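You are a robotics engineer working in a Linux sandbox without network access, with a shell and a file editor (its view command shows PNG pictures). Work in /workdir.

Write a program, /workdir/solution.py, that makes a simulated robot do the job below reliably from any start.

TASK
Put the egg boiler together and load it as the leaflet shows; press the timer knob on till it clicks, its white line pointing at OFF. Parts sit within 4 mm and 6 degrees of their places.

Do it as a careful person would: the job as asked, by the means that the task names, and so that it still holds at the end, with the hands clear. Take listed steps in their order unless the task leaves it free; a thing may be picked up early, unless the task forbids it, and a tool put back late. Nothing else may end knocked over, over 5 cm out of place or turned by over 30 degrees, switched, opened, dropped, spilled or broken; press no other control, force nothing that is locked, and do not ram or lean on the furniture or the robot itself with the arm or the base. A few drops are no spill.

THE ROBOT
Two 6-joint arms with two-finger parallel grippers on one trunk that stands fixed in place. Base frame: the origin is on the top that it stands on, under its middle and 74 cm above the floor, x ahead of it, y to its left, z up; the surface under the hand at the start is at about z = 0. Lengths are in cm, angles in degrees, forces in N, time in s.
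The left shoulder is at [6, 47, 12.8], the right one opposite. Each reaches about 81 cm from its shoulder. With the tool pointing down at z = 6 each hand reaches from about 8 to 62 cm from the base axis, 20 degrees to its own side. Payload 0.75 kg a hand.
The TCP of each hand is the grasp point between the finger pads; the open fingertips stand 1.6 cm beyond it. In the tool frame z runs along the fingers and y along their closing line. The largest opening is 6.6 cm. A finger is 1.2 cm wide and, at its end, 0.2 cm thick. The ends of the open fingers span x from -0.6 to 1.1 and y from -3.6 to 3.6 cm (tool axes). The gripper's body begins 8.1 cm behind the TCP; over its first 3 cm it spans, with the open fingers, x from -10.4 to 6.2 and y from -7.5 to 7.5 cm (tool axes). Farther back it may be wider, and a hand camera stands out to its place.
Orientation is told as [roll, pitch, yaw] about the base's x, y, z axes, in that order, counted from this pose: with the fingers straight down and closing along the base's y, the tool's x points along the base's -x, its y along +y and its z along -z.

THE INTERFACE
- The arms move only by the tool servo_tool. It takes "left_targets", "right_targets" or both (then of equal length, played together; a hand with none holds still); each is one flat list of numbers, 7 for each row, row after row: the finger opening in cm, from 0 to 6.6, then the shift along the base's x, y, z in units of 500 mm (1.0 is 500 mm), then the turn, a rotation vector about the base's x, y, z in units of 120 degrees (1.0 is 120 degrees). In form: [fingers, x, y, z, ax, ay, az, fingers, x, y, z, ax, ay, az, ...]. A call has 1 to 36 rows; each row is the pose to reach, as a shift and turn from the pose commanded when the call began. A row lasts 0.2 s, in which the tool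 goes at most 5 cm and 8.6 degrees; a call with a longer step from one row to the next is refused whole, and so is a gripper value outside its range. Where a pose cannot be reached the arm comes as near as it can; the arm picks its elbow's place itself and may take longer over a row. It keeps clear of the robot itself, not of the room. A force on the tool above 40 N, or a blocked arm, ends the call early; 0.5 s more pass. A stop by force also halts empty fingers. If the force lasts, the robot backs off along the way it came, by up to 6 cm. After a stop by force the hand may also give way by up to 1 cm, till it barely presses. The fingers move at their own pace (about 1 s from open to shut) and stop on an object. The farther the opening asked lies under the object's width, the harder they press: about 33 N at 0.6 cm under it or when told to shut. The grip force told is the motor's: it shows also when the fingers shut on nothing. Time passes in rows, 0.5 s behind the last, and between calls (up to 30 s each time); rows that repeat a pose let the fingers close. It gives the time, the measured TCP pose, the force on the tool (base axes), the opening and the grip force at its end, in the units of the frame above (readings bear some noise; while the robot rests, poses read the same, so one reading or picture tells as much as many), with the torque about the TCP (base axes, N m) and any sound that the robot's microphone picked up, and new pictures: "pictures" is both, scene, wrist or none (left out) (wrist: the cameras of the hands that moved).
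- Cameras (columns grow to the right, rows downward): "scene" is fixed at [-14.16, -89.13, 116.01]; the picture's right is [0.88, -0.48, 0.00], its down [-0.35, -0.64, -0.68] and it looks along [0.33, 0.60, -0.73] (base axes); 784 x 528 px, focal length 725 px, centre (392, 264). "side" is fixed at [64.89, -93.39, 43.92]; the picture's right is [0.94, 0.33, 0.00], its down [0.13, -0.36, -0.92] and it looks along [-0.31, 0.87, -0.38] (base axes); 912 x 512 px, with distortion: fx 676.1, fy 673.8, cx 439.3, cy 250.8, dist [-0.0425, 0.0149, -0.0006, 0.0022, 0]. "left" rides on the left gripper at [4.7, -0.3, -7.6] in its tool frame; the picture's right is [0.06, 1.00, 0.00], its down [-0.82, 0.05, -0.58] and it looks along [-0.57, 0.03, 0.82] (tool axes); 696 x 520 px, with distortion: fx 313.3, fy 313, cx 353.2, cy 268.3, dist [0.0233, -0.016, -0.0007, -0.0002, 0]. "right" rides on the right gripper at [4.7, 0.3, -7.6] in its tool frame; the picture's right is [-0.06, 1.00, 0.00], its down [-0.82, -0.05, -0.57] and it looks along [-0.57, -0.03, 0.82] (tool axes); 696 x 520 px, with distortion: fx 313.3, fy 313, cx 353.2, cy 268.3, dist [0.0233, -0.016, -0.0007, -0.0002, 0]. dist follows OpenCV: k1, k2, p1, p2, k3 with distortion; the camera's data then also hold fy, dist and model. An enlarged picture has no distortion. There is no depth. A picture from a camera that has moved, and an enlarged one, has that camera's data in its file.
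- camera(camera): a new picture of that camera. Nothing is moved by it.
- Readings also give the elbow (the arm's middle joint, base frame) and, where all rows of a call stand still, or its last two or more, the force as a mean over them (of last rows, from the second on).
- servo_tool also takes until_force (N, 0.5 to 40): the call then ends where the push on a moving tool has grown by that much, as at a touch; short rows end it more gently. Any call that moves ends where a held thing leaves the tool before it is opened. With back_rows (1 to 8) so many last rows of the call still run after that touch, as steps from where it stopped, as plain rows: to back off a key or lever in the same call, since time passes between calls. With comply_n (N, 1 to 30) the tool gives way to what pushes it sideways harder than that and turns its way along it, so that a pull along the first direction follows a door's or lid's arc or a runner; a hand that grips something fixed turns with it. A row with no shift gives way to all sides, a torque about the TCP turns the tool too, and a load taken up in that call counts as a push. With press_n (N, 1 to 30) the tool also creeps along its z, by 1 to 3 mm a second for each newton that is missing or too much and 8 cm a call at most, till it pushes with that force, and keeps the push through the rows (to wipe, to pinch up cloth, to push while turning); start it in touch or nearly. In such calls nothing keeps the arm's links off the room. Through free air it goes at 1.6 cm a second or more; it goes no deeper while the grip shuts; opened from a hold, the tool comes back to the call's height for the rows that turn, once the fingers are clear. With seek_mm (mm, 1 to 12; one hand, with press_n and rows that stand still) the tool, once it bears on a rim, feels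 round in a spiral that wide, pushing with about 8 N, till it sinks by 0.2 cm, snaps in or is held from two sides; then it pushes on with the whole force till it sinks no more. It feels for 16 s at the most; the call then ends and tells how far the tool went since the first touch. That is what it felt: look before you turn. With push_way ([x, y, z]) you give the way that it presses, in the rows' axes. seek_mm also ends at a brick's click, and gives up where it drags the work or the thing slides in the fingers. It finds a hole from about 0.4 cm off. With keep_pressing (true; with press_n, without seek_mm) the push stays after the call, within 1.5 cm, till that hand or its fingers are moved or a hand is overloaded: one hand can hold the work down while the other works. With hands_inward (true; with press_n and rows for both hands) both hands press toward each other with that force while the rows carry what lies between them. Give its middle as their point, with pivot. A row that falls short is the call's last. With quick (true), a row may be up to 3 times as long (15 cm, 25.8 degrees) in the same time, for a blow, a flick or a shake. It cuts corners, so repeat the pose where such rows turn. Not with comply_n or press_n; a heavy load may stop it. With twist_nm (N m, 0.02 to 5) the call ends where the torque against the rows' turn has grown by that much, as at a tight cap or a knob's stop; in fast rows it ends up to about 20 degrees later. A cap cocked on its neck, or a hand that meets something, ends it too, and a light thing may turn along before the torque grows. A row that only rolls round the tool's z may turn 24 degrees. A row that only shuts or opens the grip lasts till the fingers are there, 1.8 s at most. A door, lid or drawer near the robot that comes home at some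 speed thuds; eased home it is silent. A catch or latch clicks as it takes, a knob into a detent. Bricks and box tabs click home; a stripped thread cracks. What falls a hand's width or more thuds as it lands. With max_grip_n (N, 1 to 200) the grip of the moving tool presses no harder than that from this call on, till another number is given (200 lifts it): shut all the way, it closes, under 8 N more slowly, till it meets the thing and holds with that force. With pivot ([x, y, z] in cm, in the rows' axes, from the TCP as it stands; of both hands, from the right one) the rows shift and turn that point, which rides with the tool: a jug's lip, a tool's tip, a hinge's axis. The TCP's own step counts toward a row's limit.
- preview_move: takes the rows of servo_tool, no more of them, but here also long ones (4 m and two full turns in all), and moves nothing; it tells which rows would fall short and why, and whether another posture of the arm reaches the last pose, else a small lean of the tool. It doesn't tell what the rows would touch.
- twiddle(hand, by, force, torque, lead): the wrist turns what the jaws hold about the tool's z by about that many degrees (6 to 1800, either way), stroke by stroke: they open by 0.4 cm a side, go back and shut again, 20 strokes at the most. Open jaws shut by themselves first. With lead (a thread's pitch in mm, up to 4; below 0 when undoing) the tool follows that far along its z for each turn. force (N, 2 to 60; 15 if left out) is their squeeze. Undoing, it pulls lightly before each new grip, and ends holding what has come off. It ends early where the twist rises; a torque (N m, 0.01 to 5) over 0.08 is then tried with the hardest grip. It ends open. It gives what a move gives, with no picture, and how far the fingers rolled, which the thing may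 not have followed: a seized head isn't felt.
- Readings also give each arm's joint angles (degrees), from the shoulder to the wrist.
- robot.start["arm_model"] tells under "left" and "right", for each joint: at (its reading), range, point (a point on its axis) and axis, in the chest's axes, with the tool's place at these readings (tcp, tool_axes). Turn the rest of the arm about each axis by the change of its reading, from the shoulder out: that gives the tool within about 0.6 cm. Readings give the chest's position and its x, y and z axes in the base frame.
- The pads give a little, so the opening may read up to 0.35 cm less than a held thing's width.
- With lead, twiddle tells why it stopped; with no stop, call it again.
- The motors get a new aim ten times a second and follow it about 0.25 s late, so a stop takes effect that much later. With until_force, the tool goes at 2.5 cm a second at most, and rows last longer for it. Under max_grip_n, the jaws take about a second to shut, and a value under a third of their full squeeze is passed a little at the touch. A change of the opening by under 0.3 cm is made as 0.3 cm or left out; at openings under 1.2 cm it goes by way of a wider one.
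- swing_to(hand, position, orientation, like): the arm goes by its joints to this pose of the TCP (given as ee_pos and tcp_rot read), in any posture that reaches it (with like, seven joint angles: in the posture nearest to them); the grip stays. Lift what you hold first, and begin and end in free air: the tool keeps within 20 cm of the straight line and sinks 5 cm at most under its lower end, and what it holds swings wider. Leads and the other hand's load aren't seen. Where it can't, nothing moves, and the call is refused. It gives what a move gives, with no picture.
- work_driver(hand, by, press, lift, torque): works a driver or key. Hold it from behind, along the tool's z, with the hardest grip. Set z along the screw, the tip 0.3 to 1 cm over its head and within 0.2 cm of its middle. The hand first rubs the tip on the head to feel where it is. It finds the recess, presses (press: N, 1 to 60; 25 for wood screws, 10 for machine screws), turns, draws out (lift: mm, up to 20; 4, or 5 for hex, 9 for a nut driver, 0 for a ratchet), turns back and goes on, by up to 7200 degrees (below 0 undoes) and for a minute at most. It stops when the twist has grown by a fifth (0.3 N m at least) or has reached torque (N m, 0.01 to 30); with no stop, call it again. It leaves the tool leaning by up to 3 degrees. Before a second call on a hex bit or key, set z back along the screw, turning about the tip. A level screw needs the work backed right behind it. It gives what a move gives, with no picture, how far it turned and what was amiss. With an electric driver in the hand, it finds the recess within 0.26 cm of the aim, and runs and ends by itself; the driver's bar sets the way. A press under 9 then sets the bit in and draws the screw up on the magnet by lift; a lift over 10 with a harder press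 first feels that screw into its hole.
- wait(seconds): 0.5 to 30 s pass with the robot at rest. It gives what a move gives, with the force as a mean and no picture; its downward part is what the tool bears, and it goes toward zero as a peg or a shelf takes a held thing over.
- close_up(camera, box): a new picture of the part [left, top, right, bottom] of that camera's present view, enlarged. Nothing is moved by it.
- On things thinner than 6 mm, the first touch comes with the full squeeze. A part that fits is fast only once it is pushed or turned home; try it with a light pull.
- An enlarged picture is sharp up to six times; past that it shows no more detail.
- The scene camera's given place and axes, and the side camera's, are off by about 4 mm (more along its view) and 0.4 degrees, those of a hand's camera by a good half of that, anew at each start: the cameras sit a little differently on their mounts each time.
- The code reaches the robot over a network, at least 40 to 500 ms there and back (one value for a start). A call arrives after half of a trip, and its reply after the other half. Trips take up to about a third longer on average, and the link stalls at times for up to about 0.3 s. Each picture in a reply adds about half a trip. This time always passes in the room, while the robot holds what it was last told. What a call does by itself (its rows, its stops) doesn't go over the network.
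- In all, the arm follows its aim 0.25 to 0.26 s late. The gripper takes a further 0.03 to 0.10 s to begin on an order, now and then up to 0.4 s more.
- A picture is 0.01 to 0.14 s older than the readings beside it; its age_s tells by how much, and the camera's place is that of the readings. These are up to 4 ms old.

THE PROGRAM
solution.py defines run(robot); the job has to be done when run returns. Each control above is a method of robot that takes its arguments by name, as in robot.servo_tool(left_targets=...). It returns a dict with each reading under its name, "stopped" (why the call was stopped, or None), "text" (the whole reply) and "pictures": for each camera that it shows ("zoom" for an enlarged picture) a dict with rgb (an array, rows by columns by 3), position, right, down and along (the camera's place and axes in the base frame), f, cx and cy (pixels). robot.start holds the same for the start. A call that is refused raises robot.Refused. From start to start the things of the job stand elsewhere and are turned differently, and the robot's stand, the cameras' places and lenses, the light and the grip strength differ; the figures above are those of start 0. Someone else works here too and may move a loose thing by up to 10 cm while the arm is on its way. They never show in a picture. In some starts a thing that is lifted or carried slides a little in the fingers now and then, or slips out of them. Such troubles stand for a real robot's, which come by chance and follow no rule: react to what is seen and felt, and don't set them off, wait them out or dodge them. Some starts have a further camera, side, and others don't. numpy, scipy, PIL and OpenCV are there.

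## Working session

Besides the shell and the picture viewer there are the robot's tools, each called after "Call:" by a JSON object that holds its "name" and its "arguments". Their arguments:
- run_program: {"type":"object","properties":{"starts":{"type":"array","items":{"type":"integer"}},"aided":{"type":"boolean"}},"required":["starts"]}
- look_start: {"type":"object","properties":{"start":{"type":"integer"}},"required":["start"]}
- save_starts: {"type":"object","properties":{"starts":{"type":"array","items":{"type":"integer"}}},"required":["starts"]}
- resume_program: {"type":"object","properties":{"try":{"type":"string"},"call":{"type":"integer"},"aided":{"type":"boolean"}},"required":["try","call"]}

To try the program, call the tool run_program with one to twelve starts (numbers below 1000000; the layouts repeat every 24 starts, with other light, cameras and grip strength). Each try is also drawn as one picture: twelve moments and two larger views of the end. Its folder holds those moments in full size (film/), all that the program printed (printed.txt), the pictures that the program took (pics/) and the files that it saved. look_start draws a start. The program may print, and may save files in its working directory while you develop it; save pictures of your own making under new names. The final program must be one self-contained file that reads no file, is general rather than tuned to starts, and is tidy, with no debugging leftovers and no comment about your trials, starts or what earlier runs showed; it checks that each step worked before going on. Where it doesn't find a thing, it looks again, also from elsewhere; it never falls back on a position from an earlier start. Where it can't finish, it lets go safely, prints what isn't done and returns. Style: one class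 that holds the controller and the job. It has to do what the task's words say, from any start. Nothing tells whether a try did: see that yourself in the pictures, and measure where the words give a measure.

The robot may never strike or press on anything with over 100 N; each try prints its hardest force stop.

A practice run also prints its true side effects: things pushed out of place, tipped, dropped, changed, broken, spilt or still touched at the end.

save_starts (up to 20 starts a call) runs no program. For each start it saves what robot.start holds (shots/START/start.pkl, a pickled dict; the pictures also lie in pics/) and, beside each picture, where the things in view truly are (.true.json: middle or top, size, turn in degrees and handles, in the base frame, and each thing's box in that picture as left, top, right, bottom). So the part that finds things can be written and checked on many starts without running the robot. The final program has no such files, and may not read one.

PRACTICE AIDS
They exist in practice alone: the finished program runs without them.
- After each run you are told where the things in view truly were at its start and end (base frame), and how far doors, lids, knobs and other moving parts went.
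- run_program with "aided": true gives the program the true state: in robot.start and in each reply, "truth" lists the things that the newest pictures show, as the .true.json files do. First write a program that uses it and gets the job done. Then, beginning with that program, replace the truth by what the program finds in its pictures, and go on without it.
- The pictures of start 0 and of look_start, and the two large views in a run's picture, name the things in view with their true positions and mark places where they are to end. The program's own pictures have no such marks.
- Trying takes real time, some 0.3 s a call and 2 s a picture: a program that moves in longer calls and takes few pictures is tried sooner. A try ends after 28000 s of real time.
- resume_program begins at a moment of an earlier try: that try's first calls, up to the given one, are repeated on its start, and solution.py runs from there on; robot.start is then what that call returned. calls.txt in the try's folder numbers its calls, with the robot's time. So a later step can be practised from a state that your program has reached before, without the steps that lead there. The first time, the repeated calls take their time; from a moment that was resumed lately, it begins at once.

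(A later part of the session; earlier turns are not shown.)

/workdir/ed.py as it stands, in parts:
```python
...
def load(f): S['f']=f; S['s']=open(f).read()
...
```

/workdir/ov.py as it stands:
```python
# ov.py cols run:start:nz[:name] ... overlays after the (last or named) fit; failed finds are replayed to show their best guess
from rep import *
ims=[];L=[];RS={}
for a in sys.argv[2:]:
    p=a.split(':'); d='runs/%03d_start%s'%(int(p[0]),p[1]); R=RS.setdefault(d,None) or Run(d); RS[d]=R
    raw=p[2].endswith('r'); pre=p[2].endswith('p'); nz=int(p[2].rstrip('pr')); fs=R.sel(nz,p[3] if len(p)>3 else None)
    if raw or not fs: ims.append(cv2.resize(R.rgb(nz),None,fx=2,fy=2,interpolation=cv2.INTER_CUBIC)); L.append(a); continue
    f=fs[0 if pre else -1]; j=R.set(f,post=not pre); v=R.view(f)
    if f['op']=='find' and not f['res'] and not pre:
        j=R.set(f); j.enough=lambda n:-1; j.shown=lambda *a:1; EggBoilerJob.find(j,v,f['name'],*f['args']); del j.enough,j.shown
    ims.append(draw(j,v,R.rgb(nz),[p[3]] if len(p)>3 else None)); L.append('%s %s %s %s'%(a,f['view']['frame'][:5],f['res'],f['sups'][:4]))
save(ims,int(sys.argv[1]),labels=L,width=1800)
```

```bash
cd /workdir; sed -n '/^\[155 z68\] INSTALL/,/^\[257 z100\] LOCATE/p' runs/018_start10/printed.txt | cut -c1-220; ls runs/018_start10/pics | head -3
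```

```text
[155 z68] INSTALL egg call 155 clock 277.6
[155 z68] MOVE egg 4
[155 z68] ROUTE egg 4 left z [-0.35  0.06 -0.94] y [ 0.17  0.99 -0.  ] stop [18.61 44.85  2.27]
[156 z68] travel left [21.55 44.24  8.57] q [-10.  -6. 126.   1.  80.  -1.] miss [ 0.06 -0.34 -1.03] 27.9s cpu 0.0
[157 z69] track left 69 egg 4 True [0.89] err [-0.3   0.22  0.15] tilt 100.8/101
[160 z69] glide (0.25,) [3.02 0.25 0.26 0.05] left [ 0.02 -0.04 -0.01] [-0.21 -0.18  0.03] F [-5.3, 2.7, -0.9]
[161 z70] track left 70 egg 4 True [0.88] err [-0.31  0.2   0.14] tilt 100.8/101
[162 z70] glide () [1.67 0.11] left [-0.03  0.1  -0.05] [ 0.1  -0.07  0.15] F [1.9, -0.5, 3.2]
[163 z70] fingers (0, 10) 4.29 8.0
[164 z70] glide (1,) [1.8  0.21] left [-0.19  0.04 -0.09] [0.19 0.98 0.04] F [0.3, -0.5, -7.5]
[165 z71] track left 71 egg 4 True [0.82] err [-0.26  0.21 -0.01] tilt 110.1/114
[165 z71]   in hand: shift [-0.02 -0.03 -0.11] turn [ 1.86 -8.03  2.96] | egg 4 in base [ 22.05 -46.67   5.05] turn [ 44.45 -30.25]
[166 z71] travel left [44.97  2.27 13.72] q [ -39.   55.   40.  -36.   75. -116.] miss [-0.29  0.13  1.39] 6.5s cpu 0.1
[167 z72] track left 72 base True [0.38] err [ 0.44  0.38 -0.01] tilt 0.1/0 yaw -0.0
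[167 z72] track left 72 egg rack True [0.62] err [0.36 0.41 0.06] tilt 0.1/0 yaw 0.2
[167 z72] track left 72 egg 4 True [0.75] err [0.37 0.44 0.09] tilt 92.3/96
[168 z73] track right73 base True [0.66] err [ 0.43  0.39 -0.01] tilt 0.1/0 yaw -0.0
[168 z73] track right73 egg rack True [0.78] err [0.34 0.41 0.05] tilt 0.1/0 yaw 0.1
[168 z73] track right73 egg 4 True [0.54] err [0.34 0.43 0.07] tilt 93.8/96
[168 z73]   in hand: shift [-0.02  0.01 -0.11] turn [ 4.37 -9.66  1.83] | egg 4 in base [-3.55 -3.03 11.69] turn [27.88 49.9 ] TRUE [-3.65 -2.99 11.6 ] tilt 96 yaw 71.0
[169 z73] glide (0.3, 1, 0.6) [0.5] left [0.1  0.22 0.61] [-0.15 -0.52 -0.49] F [10.7, -8.7, 1.3]
[170 z74] track left 74 base True [0.31, 0.67] err [ 0.35  0.4  -0.01] tilt 0.1/0 yaw -1.5
[170 z74] track left 74 egg rack True [0.63] err [0.28 0.36 0.05] tilt 0.1/0 yaw 0.1
[170 z74] track left 74 egg 4 True [0.82] err [0.24 0.35 0.06] tilt 90.8/92
[171 z75] track right75 base True [0.73] err [ 0.45  0.42 -0.01] tilt 0.1/0 yaw 0.0
[171 z75] track right75 egg rack True [0.78] err [0.36 0.41 0.04] tilt 0.2/0 yaw 0.2
[171 z75] track right75 egg 4 True [0.57] err [0.32 0.39 0.02] tilt 91.2/92
[171 z75]   in hand: shift [-0.    0.06 -0.13] turn [  5.96 -10.71   1.01] | egg 4 in base [-3.12 -2.78 10.54] turn [27.81 50.08] TRUE [-3.25 -2.8  10.5 ] tilt 92 yaw 64.0
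[176 z75] glide (0.1, 5, 0.6) [0.28 0.38 0.22 0.28 0.18] left [ 0.04 -0.05  0.07] [-0.1  -0.2   0.01] F [13.8, -10.2, -1.1]
[177 z75] glide (0, 1, 0.6) [0.44] left [ 0.15 -0.15  0.1 ] [-0.16 -0.11  0.12] F [0.9, -0.7, 3.9]
[178 z76] track left 76 base True [0.5] err [ 0.45  0.41 -0.01] tilt 0.1/0 yaw -0.0
[178 z76] track left 76 egg rack True [0.66] err [0.39 0.41 0.04] tilt 0.1/0 yaw 0.1
[178 z76] track left 76 egg 4 True [0.85] err [0.42 0.49 0.11] tilt 90.3/91
[179 z77] track right77 base True [0.74] err [ 0.45  0.41 -0.01] tilt 0.1/0 yaw 0.0
[179 z77] track right77 egg rack True [0.73] err [0.37 0.4  0.03] tilt 0.2/0 yaw 0.1
[179 z77] track right77 egg 4 True [0.78] err [0.4  0.45 0.03] tilt 90.3/91
[179 z77]   in hand: shift [-0.01  0.07 -0.1 ] turn [  6.33 -10.86   0.9 ] | egg 4 in base [-3.11 -3.14  9.15] turn [29.51 49.11] TRUE [-3.15 -3.1   9.1 ] tilt 91 yaw 60.0
[183 z77] glide (0.07, 4, 0.6) [0.23 0.33 0.23 0.15] left [ 0.09 -0.1   0.11] [-0.23 -0.37  0.2 ] F [1.9, -2.4, -2.9]
[184 z77] fingers (5.4,) 5.44 0.0
[185 z77] glide (1, 2) [3.24 0.11] left [-0.04  0.08  0.08] [-0.04  0.2   0.02] F [-2.1, 0.3, -6.3]
[186 z77] travel left [36.71  5.51 28.58] q [-53.  37.  31.  -1.  94.   2.] miss [-0.6   0.15 -0.99] 6.0s cpu 0.0
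[187 z78] track left 78 base True [0.73] err [ 0.44  0.39 -0.01] tilt 0.1/0 yaw 0.1
[187 z78] track left 78 egg rack True [0.68] err [0.34 0.43 0.03] tilt 0.1/0 yaw -0.1
[187 z78] track left 78 egg 4 True [0.93] err [0.27 0.55 0.23] tilt 91.0/92
[188 z79] track right79 base True [0.74] err [ 0.44  0.39 -0.01] tilt 0.1/0 yaw 0.1
[188 z79] track right79 egg rack True [0.78] err [0.34 0.39 0.03] tilt 0.1/0 yaw -0.1
[188 z79] track right79 egg 4 True [0.71] err [0.36 0.46 0.05] tilt 92.2/92
[188 z79]   placed: egg 4 in base [-3.17 -3.05  9.07] turn [29.76 48.91] misfit 15.39 TRUE [-3.25 -3.    9.  ] tilt 92 yaw 61.0
[188 z79] MOVE egg 4
[188 z79] ROUTE egg 4 right z [ 0.34  0.58 -0.74] y [-0.86  0.5  -0.  ]  [44.76  1.46  9.05]
[189 z79] travel left [29.6  15.15 29.13] q [-55.  -7.  93.   2.  52.  -1.] miss [ 0.35  0.06 -0.82] 5.3s cpu 0.0
[190 z79] travel right [42.75 -1.99 14.35] q [ 48.  33.  76.  13.  32. -21.] miss [-0.32  0.14  0.49] 3.2s cpu 0.0
[191 z80] track right80 egg 4 True [0.71] err [0.32 0.47 0.07] tilt 93.0/92
[191 z80]   placed: egg 4 in base [-3.14 -3.07  9.09] turn [29.62 48.95]
[193 z80] glide (0.25,) [2.55 0.61 0.07] left [-0.04  0.03  0.1 ] [-0.22  0.21  0.11] F [-7.8, -10.6, -0.5]
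[194 z81] track right81 egg 4 True [0.61] err [0.31 0.47 0.06] tilt 92.9/92
[194 z81]   placed: egg 4 in base [-3.14 -3.07  9.09] turn [29.71 48.9 ]
[195 z81] glide () [1.97 0.11] left [ 0.11  0.01 -0.  ] [ 0.13  0.02 -0.21] F [-7.9, -10.9, -0.6]
[196 z81] fingers (0, 10) 4.16 9.4
[197 z81] glide (1,) [1.8  0.31] left [-0.09 -0.14  0.46] [ 0.14 -0.55  0.36] F [0.7, -0.9, -7.1]
[198 z82] track right82 egg 4 False [0.4, 0.02] err [0.29 0.46 0.01] tilt 92.5/91
[198 z82]   in hand: shift [ 0.19  0.   -0.05] turn [-0.17  0.08  0.14] | egg 4 in base [-3.11 -3.26 11.63] turn [30.05 48.72]
Trying again: the egg 4 is not seen in the fingers.
[199 z82] glide (1, 1) [1.2] left [-0.22 -0.2  -0.34] [-0.25 -0.02  0.22] F [0.0, -0.8, -6.8]
[200 z82] travel right [44.81  1.63 12.99] q [ 50.  40.  65.  10.  34. -17.] miss [-0.   -0.3  -0.85] 1.5s cpu 0.0
[202 z82] glide (0.2, 2, 0.6) [2.21 0.45] left [-0.07  0.25  0.14] [0.14 0.45 0.02] F [-7.1, -9.5, 2.9]
[203 z82] fingers (6.5,) 6.46 0.0
[204 z82] glide (1, 2) [3.24 0.24] left [ 0.07 -0.11  0.34] [ 0.49 -0.28 -0.28] F [8.4, 9.7, -1.5]
[204 z82] LOCATE egg 4
[205 z82] travel right [ 35.78 -10.61  31.8 ] q [52. 23. 47. -3. 91.  2.] miss [-0.13 -0.02 -0.7 ] 3.1s cpu 0.0
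[206 z83] find right83 egg 4 True [None, None, 0.38, 0.41, 0.36, 0.24, 0.15, 0.34, 0.19, 0.15, 0.92, 0.83, 0.92, 0.27, 0.31, 0.17, 0.24, 0.25, 0.2, 0.28, 0.21, 0.26, 0.22] err [ 0.49  0.33 -0.23] tilt 87.0/88
[207 z84] find right84 egg 4 True [0.89, 0.73, 0.92] err [ 0.39  0.12 -0.22] tilt 159.4/88
[208 z85] track left 85 base True [0.8] err [ 0.43  0.38 -0.01] tilt 0.1/0 yaw 0.1
[208 z85] track left 85 egg rack True [0.71] err [0.3  0.4  0.03] tilt 0.1/0 yaw 1.2
[208 z85] track left 85 egg 4 True [0.39, 0.83] err [0.32 0.49 0.12] tilt 87.3/88
[209 z86] track right86 base True [0.78] err [ 0.44  0.39 -0.01] tilt 0.1/0 yaw 0.1
[209 z86] track right86 egg rack True [0.58] err [0.32 0.36 0.02] tilt 0.1/0 yaw 1.1
[209 z86] track right86 egg 4 True [0.92] err [0.41 0.39 0.03] tilt 88.0/88
[209 z86]   placed: egg 4 in base [-3.11 -2.9   9.05] turn [28.77 49.52] misfit 14.68 TRUE [-3.15 -2.9   9.  ] tilt 88 yaw 57.0
[209 z86] MOVE egg 4
[209 z86] ROUTE egg 4 right z [ 0.33  0.58 -0.74] y [ 0.87 -0.49  0.  ]  [44.71  1.29  9.03]
[211 z86] travel right [42.52 -2.65 13.83] q [ 49.  33.  75.  12.  36. 159.] miss [ 0.29 -0.2   0.39] 13.6s cpu 0.0
[212 z87] track right87 egg 4 True [0.91] err [0.38 0.41 0.11] tilt 87.9/88
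[212 z87]   placed: egg 4 in base [-3.07 -2.93  9.13] turn [28.91 49.43]
[215 z87] glide (0.25,) [2.68 0.63 0.65 0.2 ] left [ 0.17 -0.05  0.14] [ 0.26 -0.18 -0.15] F [7.8, 11.8, -2.6]
[216 z88] track right88 egg 4 True [0.9] err [0.38 0.42 0.13] tilt 87.6/88
[216 z88]   placed: egg 4 in base [-3.07 -2.93  9.16] turn [28.88 49.44]
[218 z88] glide () [2.03 0.24 0.04] left [ 0.03 -0.03 -0.  ] [ 0.17 -0.06  0.16] F [-7.6, -11.4, -0.6]
[219 z88] fingers (0, 10) 4.13 8.5
[220 z88] glide (1,) [1.8 0.2] left [-0.14 -0.14  0.08] [ 0.02 -0.32  0.18] F [0.2, -1.1, -6.5]
[221 z89] track right89 egg 4 True [0.71] err [0.36 0.39 0.1 ] tilt 87.7/88
[221 z89]   in hand: shift [-0.19  0.    0.  ] turn [0.14 0.06 0.4 ] | egg 4 in base [-3.06 -3.2  12.12] turn [29.13 49.29]
[223 z89] travel right [44.84 -5.2  13.59] q [ 36.  40.  63.  38.  60. -71.] miss [-0.16 -0.16 -0.87] 10.1s cpu 0.1
[224 z90] track left 90 base True [0.8] err [ 0.45  0.38 -0.01] tilt 0.1/0 yaw 0.1
[224 z90] track left 90 egg rack True [0.81] err [0.39 0.4  0.02] tilt 0.1/0 yaw 0.4
[224 z90] track left 90 egg 4 True [0.62] err [0.38 0.4  0.05] tilt 4.4/4
[225 z91] track right91 base True [0.69] err [ 0.44  0.38 -0.01] tilt 0.1/0 yaw 0.0
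[225 z91] track right91 egg rack True [0.55] err [0.37 0.38 0.01] tilt 0.1/0 yaw 0.4
[225 z91] track right91 egg 4 True [0.52] err [0.4  0.35 0.03] tilt 4.6/4
[225 z91]   in hand: shift [-0.2  -0.    0.02] turn [0.2  0.03 0.45] | egg 4 in base [-3.4   2.93 14.05] turn [-1.75 -4.25] TRUE [-3.45  2.9  14.  ] tilt 4 yaw -137.0
[226 z91] glide (0.3, 1, 0.6) [1.78] left [ 0.18 -0.11  0.35] [ 0.13 -0.17 -0.26] F [4.2, 4.4, 2.6]
[227 z92] track left 92 base True [0.79] err [ 0.43  0.37 -0.01] tilt 0.1/0 yaw 0.0
[227 z92] track left 92 egg rack True [0.78] err [0.34 0.41 0.01] tilt 0.1/0 yaw 0.4
[227 z92] track left 92 egg 4 True [0.81] err [0.39 0.43 0.05] tilt 0.8/0
[228 z93] track right93 base True [0.58] err [ 0.43  0.37 -0.02] tilt 0.1/0 yaw 0.0
[228 z93] track right93 egg rack False [0.4, 0.49] err [0.34 0.41 0.01] tilt 0.1/0 yaw 0.4
[228 z93] track right93 egg 4 True [0.5] err [0.44 0.37 0.01] tilt 0.3/0
[228 z93]   in hand: shift [-0.2   0.01  0.05] turn [ 0.51 -0.5   0.26] | egg 4 in base [-2.95  3.   10.73] turn [0.11 0.24] TRUE [-2.95  3.   10.7 ] tilt 0 yaw -137.0
[232 z93] glide (0.1, 5, 0.6) [0.38 0.55 0.58 0.29 0.09] left [-0.03  0.06 -0.08] [0.04 0.2  0.06] F [2.6, 1.3, -6.2]
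[233 z93] glide (0, 1, 0.6) [0.53] left [ 0.02 -0.05 -0.42] [-0.06  0.3  -0.23] F [2.2, 0.7, 3.7]
[234 z94] track left 94 base True [0.76] err [ 0.43  0.37 -0.02] tilt 0.1/0 yaw 0.0
[234 z94] track left 94 egg rack True [0.73] err [0.29 0.44 0.01] tilt 0.1/0 yaw 0.8
[234 z94] track left 94 egg 4 True [0.88] err [0.35 0.41 0.02] tilt 0.6/1
[235 z95] track right95 base True [0.56] err [ 0.42  0.37 -0.02] tilt 0.1/0 yaw -0.0
[235 z95] track right95 egg rack False [0.36, 0.49] err [0.28 0.43 0.01] tilt 0.1/0 yaw 0.8
[235 z95] track right95 egg 4 False [0.38, 0.4] err [ 0.37  0.38 -0.01] tilt 0.6/1
[235 z95]   in hand: shift [-0.18  0.04  0.06] turn [ 0.21 -0.36  0.74] | egg 4 in base [-3.09  2.98  9.72] turn [-0.42 -0.31] TRUE [-3.15  3.    9.7 ] tilt 1 yaw -137.0
[236 z95] glide (0.07, 4, 0.6) [0.38 0.07] left [-0.05 -0.04  0.04] [-0.   -0.01 -0.01] F [13.3, 8.7, -2.3]
[237 z95] fingers (5.4,) 5.41 0.1
[238 z95] glide (1, 2) [3.33 0.19] left [ 0.16 -0.03 -0.14] [-0.16 -0.07 -0.24] F [10.7, 7.3, -1.2]
[239 z95] travel right [37.12 -7.85 29.53] q [53. 35. 33. -4. 98.  0.] miss [ 0.02 -0.45 -0.35] 4.0s cpu 0.0
[240 z96] track left 96 base True [0.73] err [ 0.42  0.37 -0.02] tilt 0.1/0 yaw -0.0
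[240 z96] track left 96 egg rack True [0.7] err [0.31 0.37 0.01] tilt 0.1/0 yaw 1.0
[240 z96] track left 96 egg 4 True [0.81] err [0.33 0.37 0.06] tilt 1.2/0
[241 z97] track right97 base True [0.73] err [ 0.42  0.37 -0.02] tilt 0.1/0 yaw -0.0
[241 z97] track right97 egg rack True [0.7] err [0.31 0.36 0.01] tilt 0.1/0 yaw 1.0
[241 z97] track right97 egg 4 True [0.92] err [0.35 0.32 0.02] tilt 0.2/0
[241 z97]   placed: egg 4 in base [-2.98  3.13  9.25] turn [ 0.11 -0.27] misfit 0.15 TRUE [-3.05  3.1   9.2 ] tilt 0 yaw -138.0
[241 z97] MOVE egg 3
[241 z97] ROUTE egg 3 left z [ 0.18 -0.47 -0.86] y [-0.93 -0.36  0.  ]  [33.93 48.86  2.41]
[242 z97] travel right [ 28.77 -18.53  29.2 ] q [ 53. -12. 100.  -3.  54.   2.] miss [ 0.15 -0.18  0.78] 5.6s cpu 0.0
[244 z97] travel left [32.69 52.08  8.08] q [ 30.   5. 121. -30.  64. -64.] miss [ 0.5   0.19 -0.3 ] 7.9s cpu 0.0
[245 z98] track left 98 egg 3 True [0.89] err [-0.28  0.33  0.1 ] tilt 87.3/88
[246 z98] glide (0.25,) [2.92 0.05] left [-0.04  0.01 -0.05] [0.19 0.02 0.06] F [1.3, 3.0, 4.8]
[247 z99] track left 99 egg 3 True [0.88] err [-0.27  0.3   0.08] tilt 87.6/88
[251 z99] glide () [1.86 0.13 0.2  0.14 0.05] left [-0.04  0.03 -0.05] [-0.33 -0.   -0.02] F [-5.9, -0.6, 1.1]
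[252 z99] fingers (0, 10) 4.1 9.4
[253 z99] glide (1,) [1.8  0.04] left [-0.01  0.04 -0.02] [-0.12  0.11  0.12] F [-1.5, -0.3, -7.0]
[254 z100] track left 100 egg 3 True [0.68] err [-0.24  0.25  0.1 ] tilt 87.7/87
[254 z100]   in hand: shift [-0.03  0.    0.05] turn [-0.    0.37  0.04] | egg 3 in base [  6.84 -50.39   5.18] turn [ 19.14 -53.96]
[255 z100] FOLLOW False ['heard: crash', 'stopped in row 5 (left hand): the held thing left the tool; the commanded pose is now the measured one']
Trying again: the left arm was stopped: stopped in row 5 (left hand): the held thing left the tool; the commanded pose is now the measured one.
[256 z100] fingers (6.5,) 6.46 0.1
[257 z100] glide (1, 2) [2.73 0.13] left [0.08 0.11 0.04] [-0.08  0.03 -0.16] F [-1.0, -1.2, -6.4]
[257 z100] LOCATE egg 3
000_left.json
000_left.png
000_right.json
```

```bash
cd /workdir; ls runs/018_start10/film; ls runs/018_start10/pics | sed -n '205,215p'; grep -nE "^ *25[3-7]" runs/018_start10/calls.txt | cut -c1-200; python3 ov.py 2 18:10:99 18:10:100 18:10:101 18:10:102
```

```text
00_0s.png
01_50s.png
02_103s.png
03_165s.png
04_259s.png
05_431s.png
06_603s.png
07_795s.png
08_990s.png
09_1236s.png
10_1530s.png
11_1816s.png
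286_zoom.json
286_zoom.png
288_zoom.json
288_zoom.png
296_zoom.json
296_zoom.png
301_zoom.json
301_zoom.png
304_zoom.json
304_zoom.png
306_zoom.json
253:253 489.3 s servo_tool
254:254 489.8 s close_up
255:255 493.3 s servo_tool
256:256 495.6 s servo_tool
257:257 498.0 s servo_tool
```

View /workdir/view/a.png

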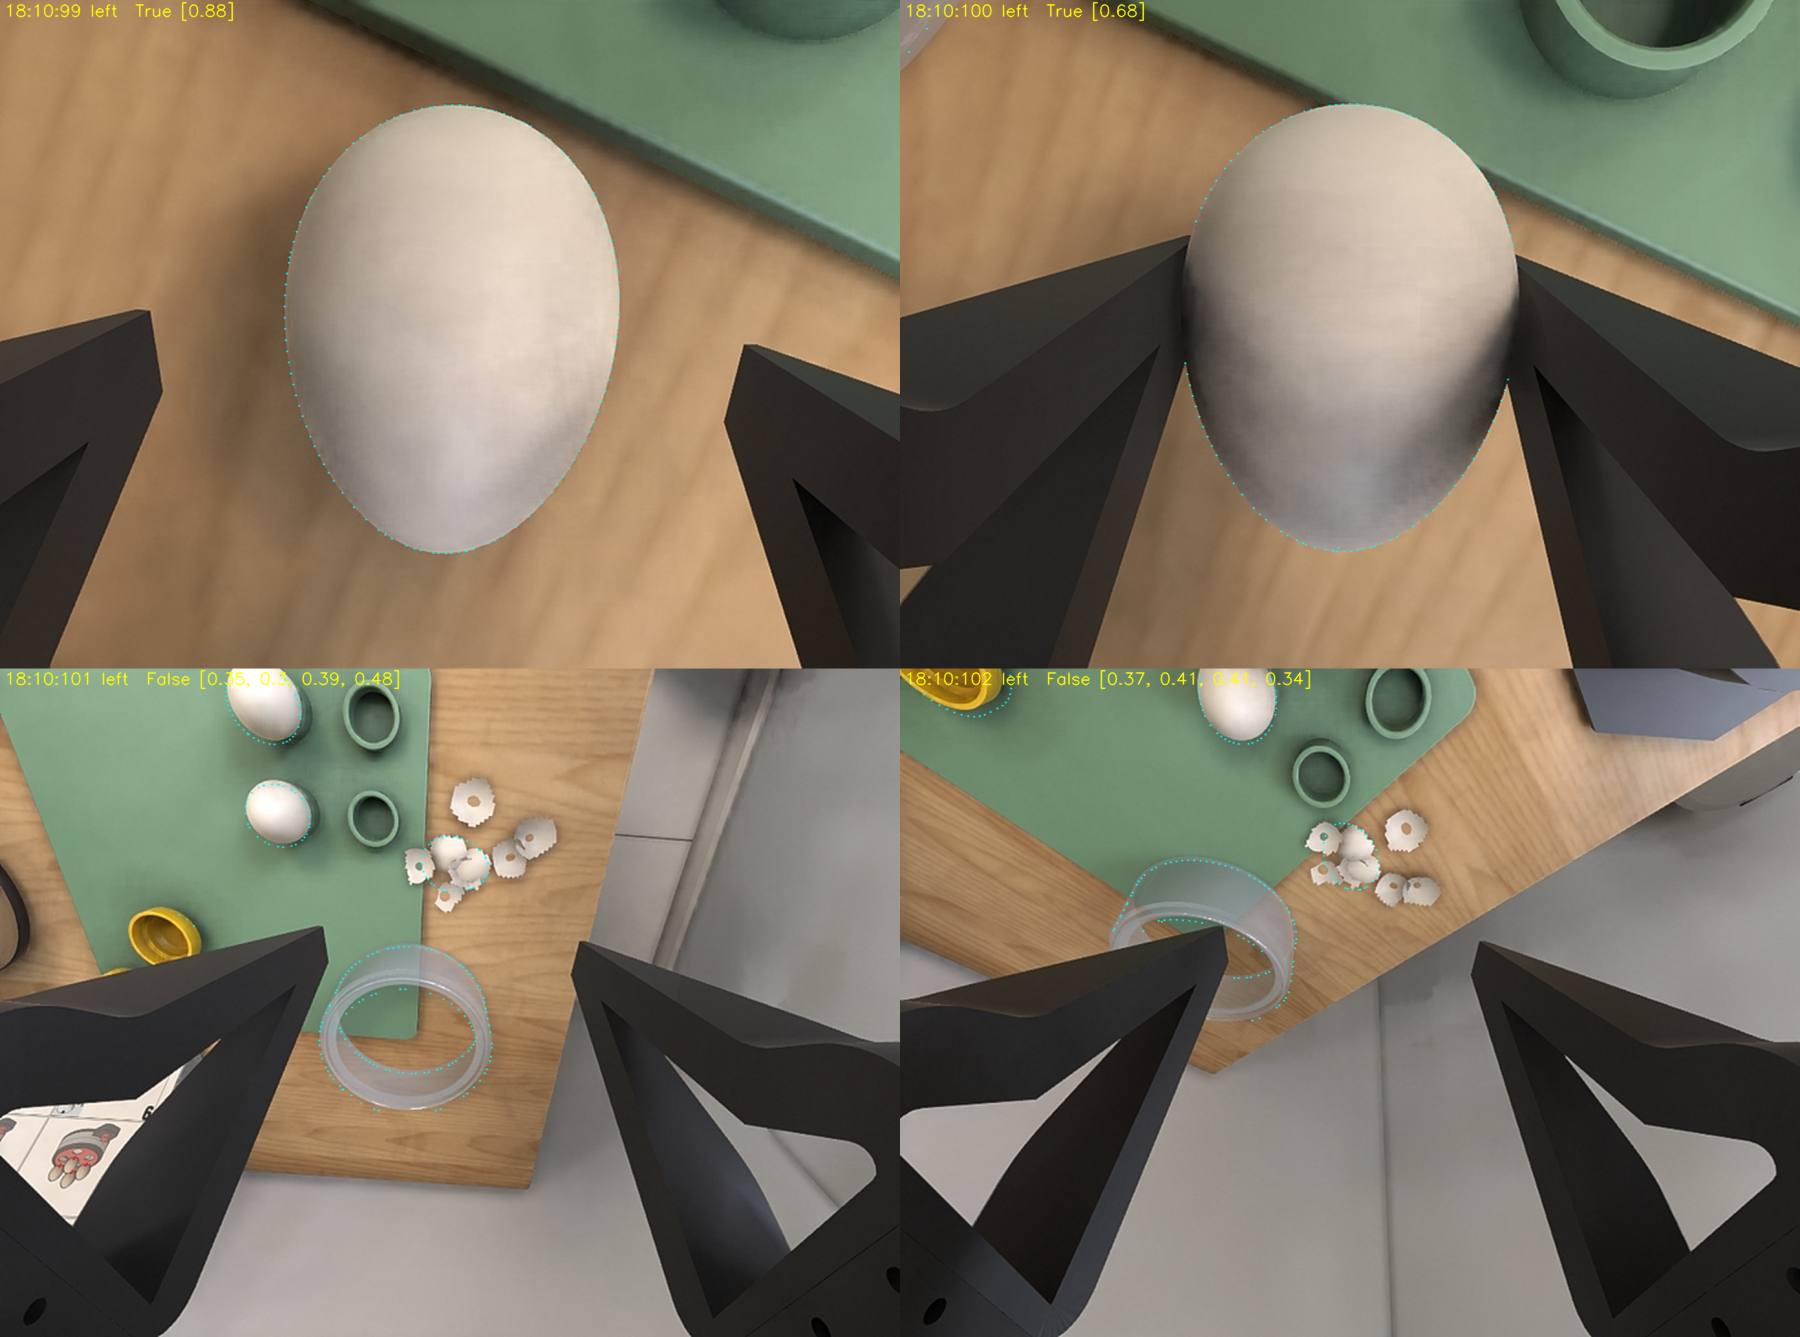

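View /workdir/runs/018_start10/film.png

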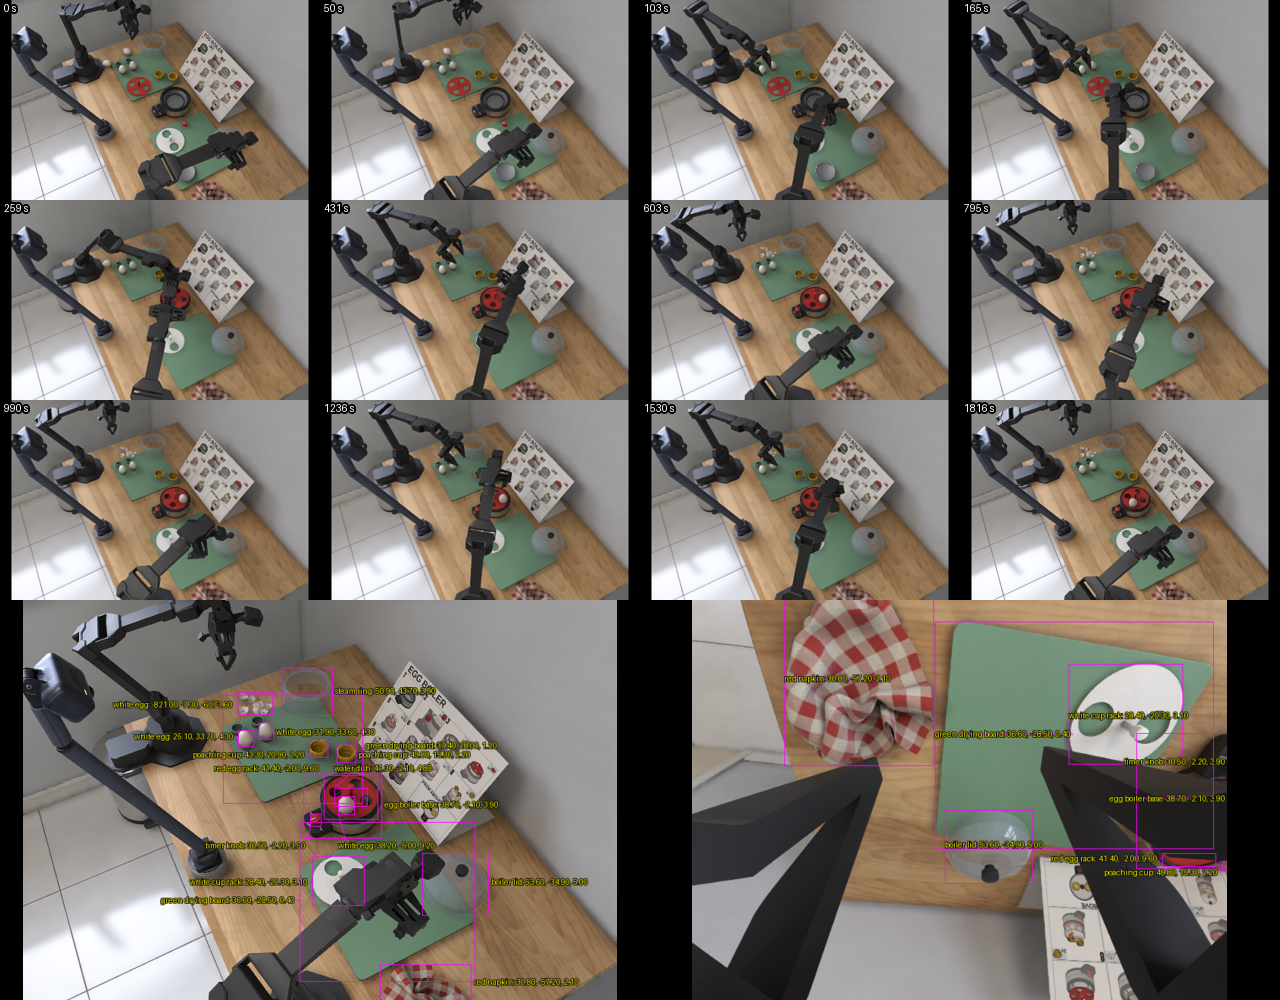

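```bash
cd /workdir; cat > /tmp/t3_.py <<'E'
import sys,pickle,glob; sys.path.insert(0,'/workdir')
from core import *
np.set_printoptions(suppress=True,precision=2,linewidth=190)
R=pickle.load(open('runs/018_start10/rec.pkl','rb'))
for i in range(251,256):
    k,kw,d=R['calls'][i]
    if k!='servo_tool': continue
    rows=np.reshape(kw['left_targets'],(-1,7))*(1,50,50,50,120,120,120)
    print(i+1,{a:b for a,b in kw.items() if 'targets' not in a}); print(rows[:9]); print({a:b for a,b in d.items() if a.startswith(('left','clock','heard','stopped'))})
    print([ (t['centre'],t['tilt']) for t in d.get('truth') or [] if t['name']=='white egg'])
E
OMP_NUM_THREADS=1 python3 /tmp/t3_.py; grep -l "left the tool" runs/*/printed.txt; grep -h "heard" runs/*/printed.txt | sed 's/.*heard/heard/' | cut -c1-30| sort | uniq -c
```

```text
252 {'max_grip_n': 10}
[[ 0.  0.  0.  0. -0. -0. -0.]
 [ 0.  0.  0.  0. -0. -0. -0.]
 [ 0.  0.  0.  0. -0. -0. -0.]]
{'stopped': None, 'clock': 487.2, 'left_ee_pos': [33.71, 48.76, 2.48], 'left_tcp_rot': [0.3, 28.2, 110.0], 'left_force': [-4.1, 1.0, 1.1], 'left_mean force': [-6.1, -1.01, 0.78], 'left_moment': [-0.18, 0.02, -0.1], 'left_gripper_width': 4.1, 'left_finger_force': 9.4, 'left_joint angles': [-23.5, 1.9, 0.0, 136.7, 37.8, 50.3, 59.6], 'left_elbow': [12.39, 49.81, 42.61], "left joints allow a turn about the tool's z of": [230.0, -110.0]}
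[([44.3, -5.1, 9.2], 0), ([34.2, 48.3, 2.1], 87), ([25.1, 33.7, 4.3], 0), ([31.9, 33.6, 4.3], 0)]
253 {}
[[ 0.    0.16  0.1   0.91  0.41 -0.66  0.43]
 [ 0.    0.15  0.1   1.59  0.42 -0.66  0.45]
 [ 0.    0.14  0.1   2.47  0.43 -0.66  0.49]
 [ 0.    0.14  0.1   3.15  0.45 -0.66  0.52]
 [ 0.    0.13  0.1   3.53  0.45 -0.66  0.53]
 [ 0.    0.13  0.1   3.53  0.45 -0.66  0.53]]
{'stopped': None, 'clock': 489.3, 'left_ee_pos': [33.75, 48.75, 5.5], 'left_tcp_rot': [0.1, 28.1, 109.9], 'left_force': [-1.5, -0.3, -7.0], 'left_moment': [0.06, -0.21, -0.05], 'left_gripper_width': 4.1, 'left_finger_force': 9.8, 'left_joint angles': [-23.4, -3.0, 0.0, 134.7, 34.8, 55.6, 64.6], 'left_elbow': [9.98, 48.73, 43.11], "left joints allow a turn about the tool's z of": [240.0, -110.0]}
[([44.3, -5.1, 9.2], 0), ([34.2, 48.3, 5.1], 87), ([25.1, 33.7, 4.3], 0), ([31.9, 33.6, 4.3], 0)]
255 {}
[[  0.     0.15   0.01   1.31  -0.07  -0.2   -0.02]
 [  0.     0.23   0.01   3.56  -0.16  -0.28   0.04]
 [  0.     0.02   0.01   6.49   0.07  -0.15   0.22]
 [  0.     0.77  -0.73   6.48   2.29   1.86  -4.99]
 [  0.     1.85  -1.46   6.58   5.75   2.48 -10.83]
 [  0.     3.03  -2.31   6.7    9.4    2.88 -16.64]
 [  0.     4.27  -3.31   6.85  13.19   3.03 -22.29]
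 [  0.     5.59  -4.5    7.04  17.19   2.92 -27.89]
 [  0.     6.94  -5.89   7.27  21.31   2.51 -33.32]]
{'stopped': 'stopped in row 5 (left hand): the held thing left the tool; the commanded pose is now the measured one', 'clock': 493.3, 'left_ee_pos': [35.47, 47.88, 12.44], 'left_tcp_rot': [0.5, 22.8, 100.9], 'left_force': [2.9, 0.4, 1.6], 'left_moment': [0.08, 0.09, 0.05], 'left_gripper_width': 1.28, 'left_finger_force': 0.0, 'left_joint angles': [-16.8, -7.2, 0.0, 121.8, 24.2, 70.2, 74.7], 'left_elbow': [7.99, 47.58, 43.31], "left joints allow a turn about the tool's z of": [250.0, -100.0], 'heard': 'crash', 'stopped in row 5 (left hand)': 'the held thing left the tool; the commanded pose is now the measured one'}
[([44.3, -5.1, 9.2], 0), ([-821.0, -7.3, -6073.6], 81), ([25.1, 33.7, 4.3], 0), ([31.9, 33.6, 4.3], 0)]
256 {'max_grip_n': 200}
[[ 6.5  0.   0.   0.  -0.   0.  -0. ]
 [ 6.5  0.   0.   0.  -0.   0.  -0. ]
 [ 6.5  0.   0.   0.  -0.   0.  -0. ]]
{'stopped': None, 'clock': 495.6, 'left_ee_pos': [35.43, 47.85, 12.44], 'left_tcp_rot': [0.5, 22.9, 100.8], 'left_force': [-0.2, -0.9, 1.0], 'left_mean force': [0.34, -0.71, -0.17], 'left_moment': [0.12, 0.08, 0.08], 'left_gripper_width': 6.46, 'left_finger_force': 0.1, 'left_joint angles': [-16.8, -7.2, 0.0, 121.8, 24.2, 70.3, 74.6], 'left_elbow': [7.99, 47.58, 43.31], "left joints allow a turn about the tool's z of": [250.0, -100.0]}
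[([44.3, -5.1, 9.2], 0), ([-821.0, -7.3, -6073.6], 81), ([25.1, 33.7, 4.3], 0), ([31.9, 33.6, 4.3], 0)]
runs/015_start22/printed.txt
runs/018_start10/printed.txt
      1 heard: crash', 'stopped in row
     19 heard: snap']
```

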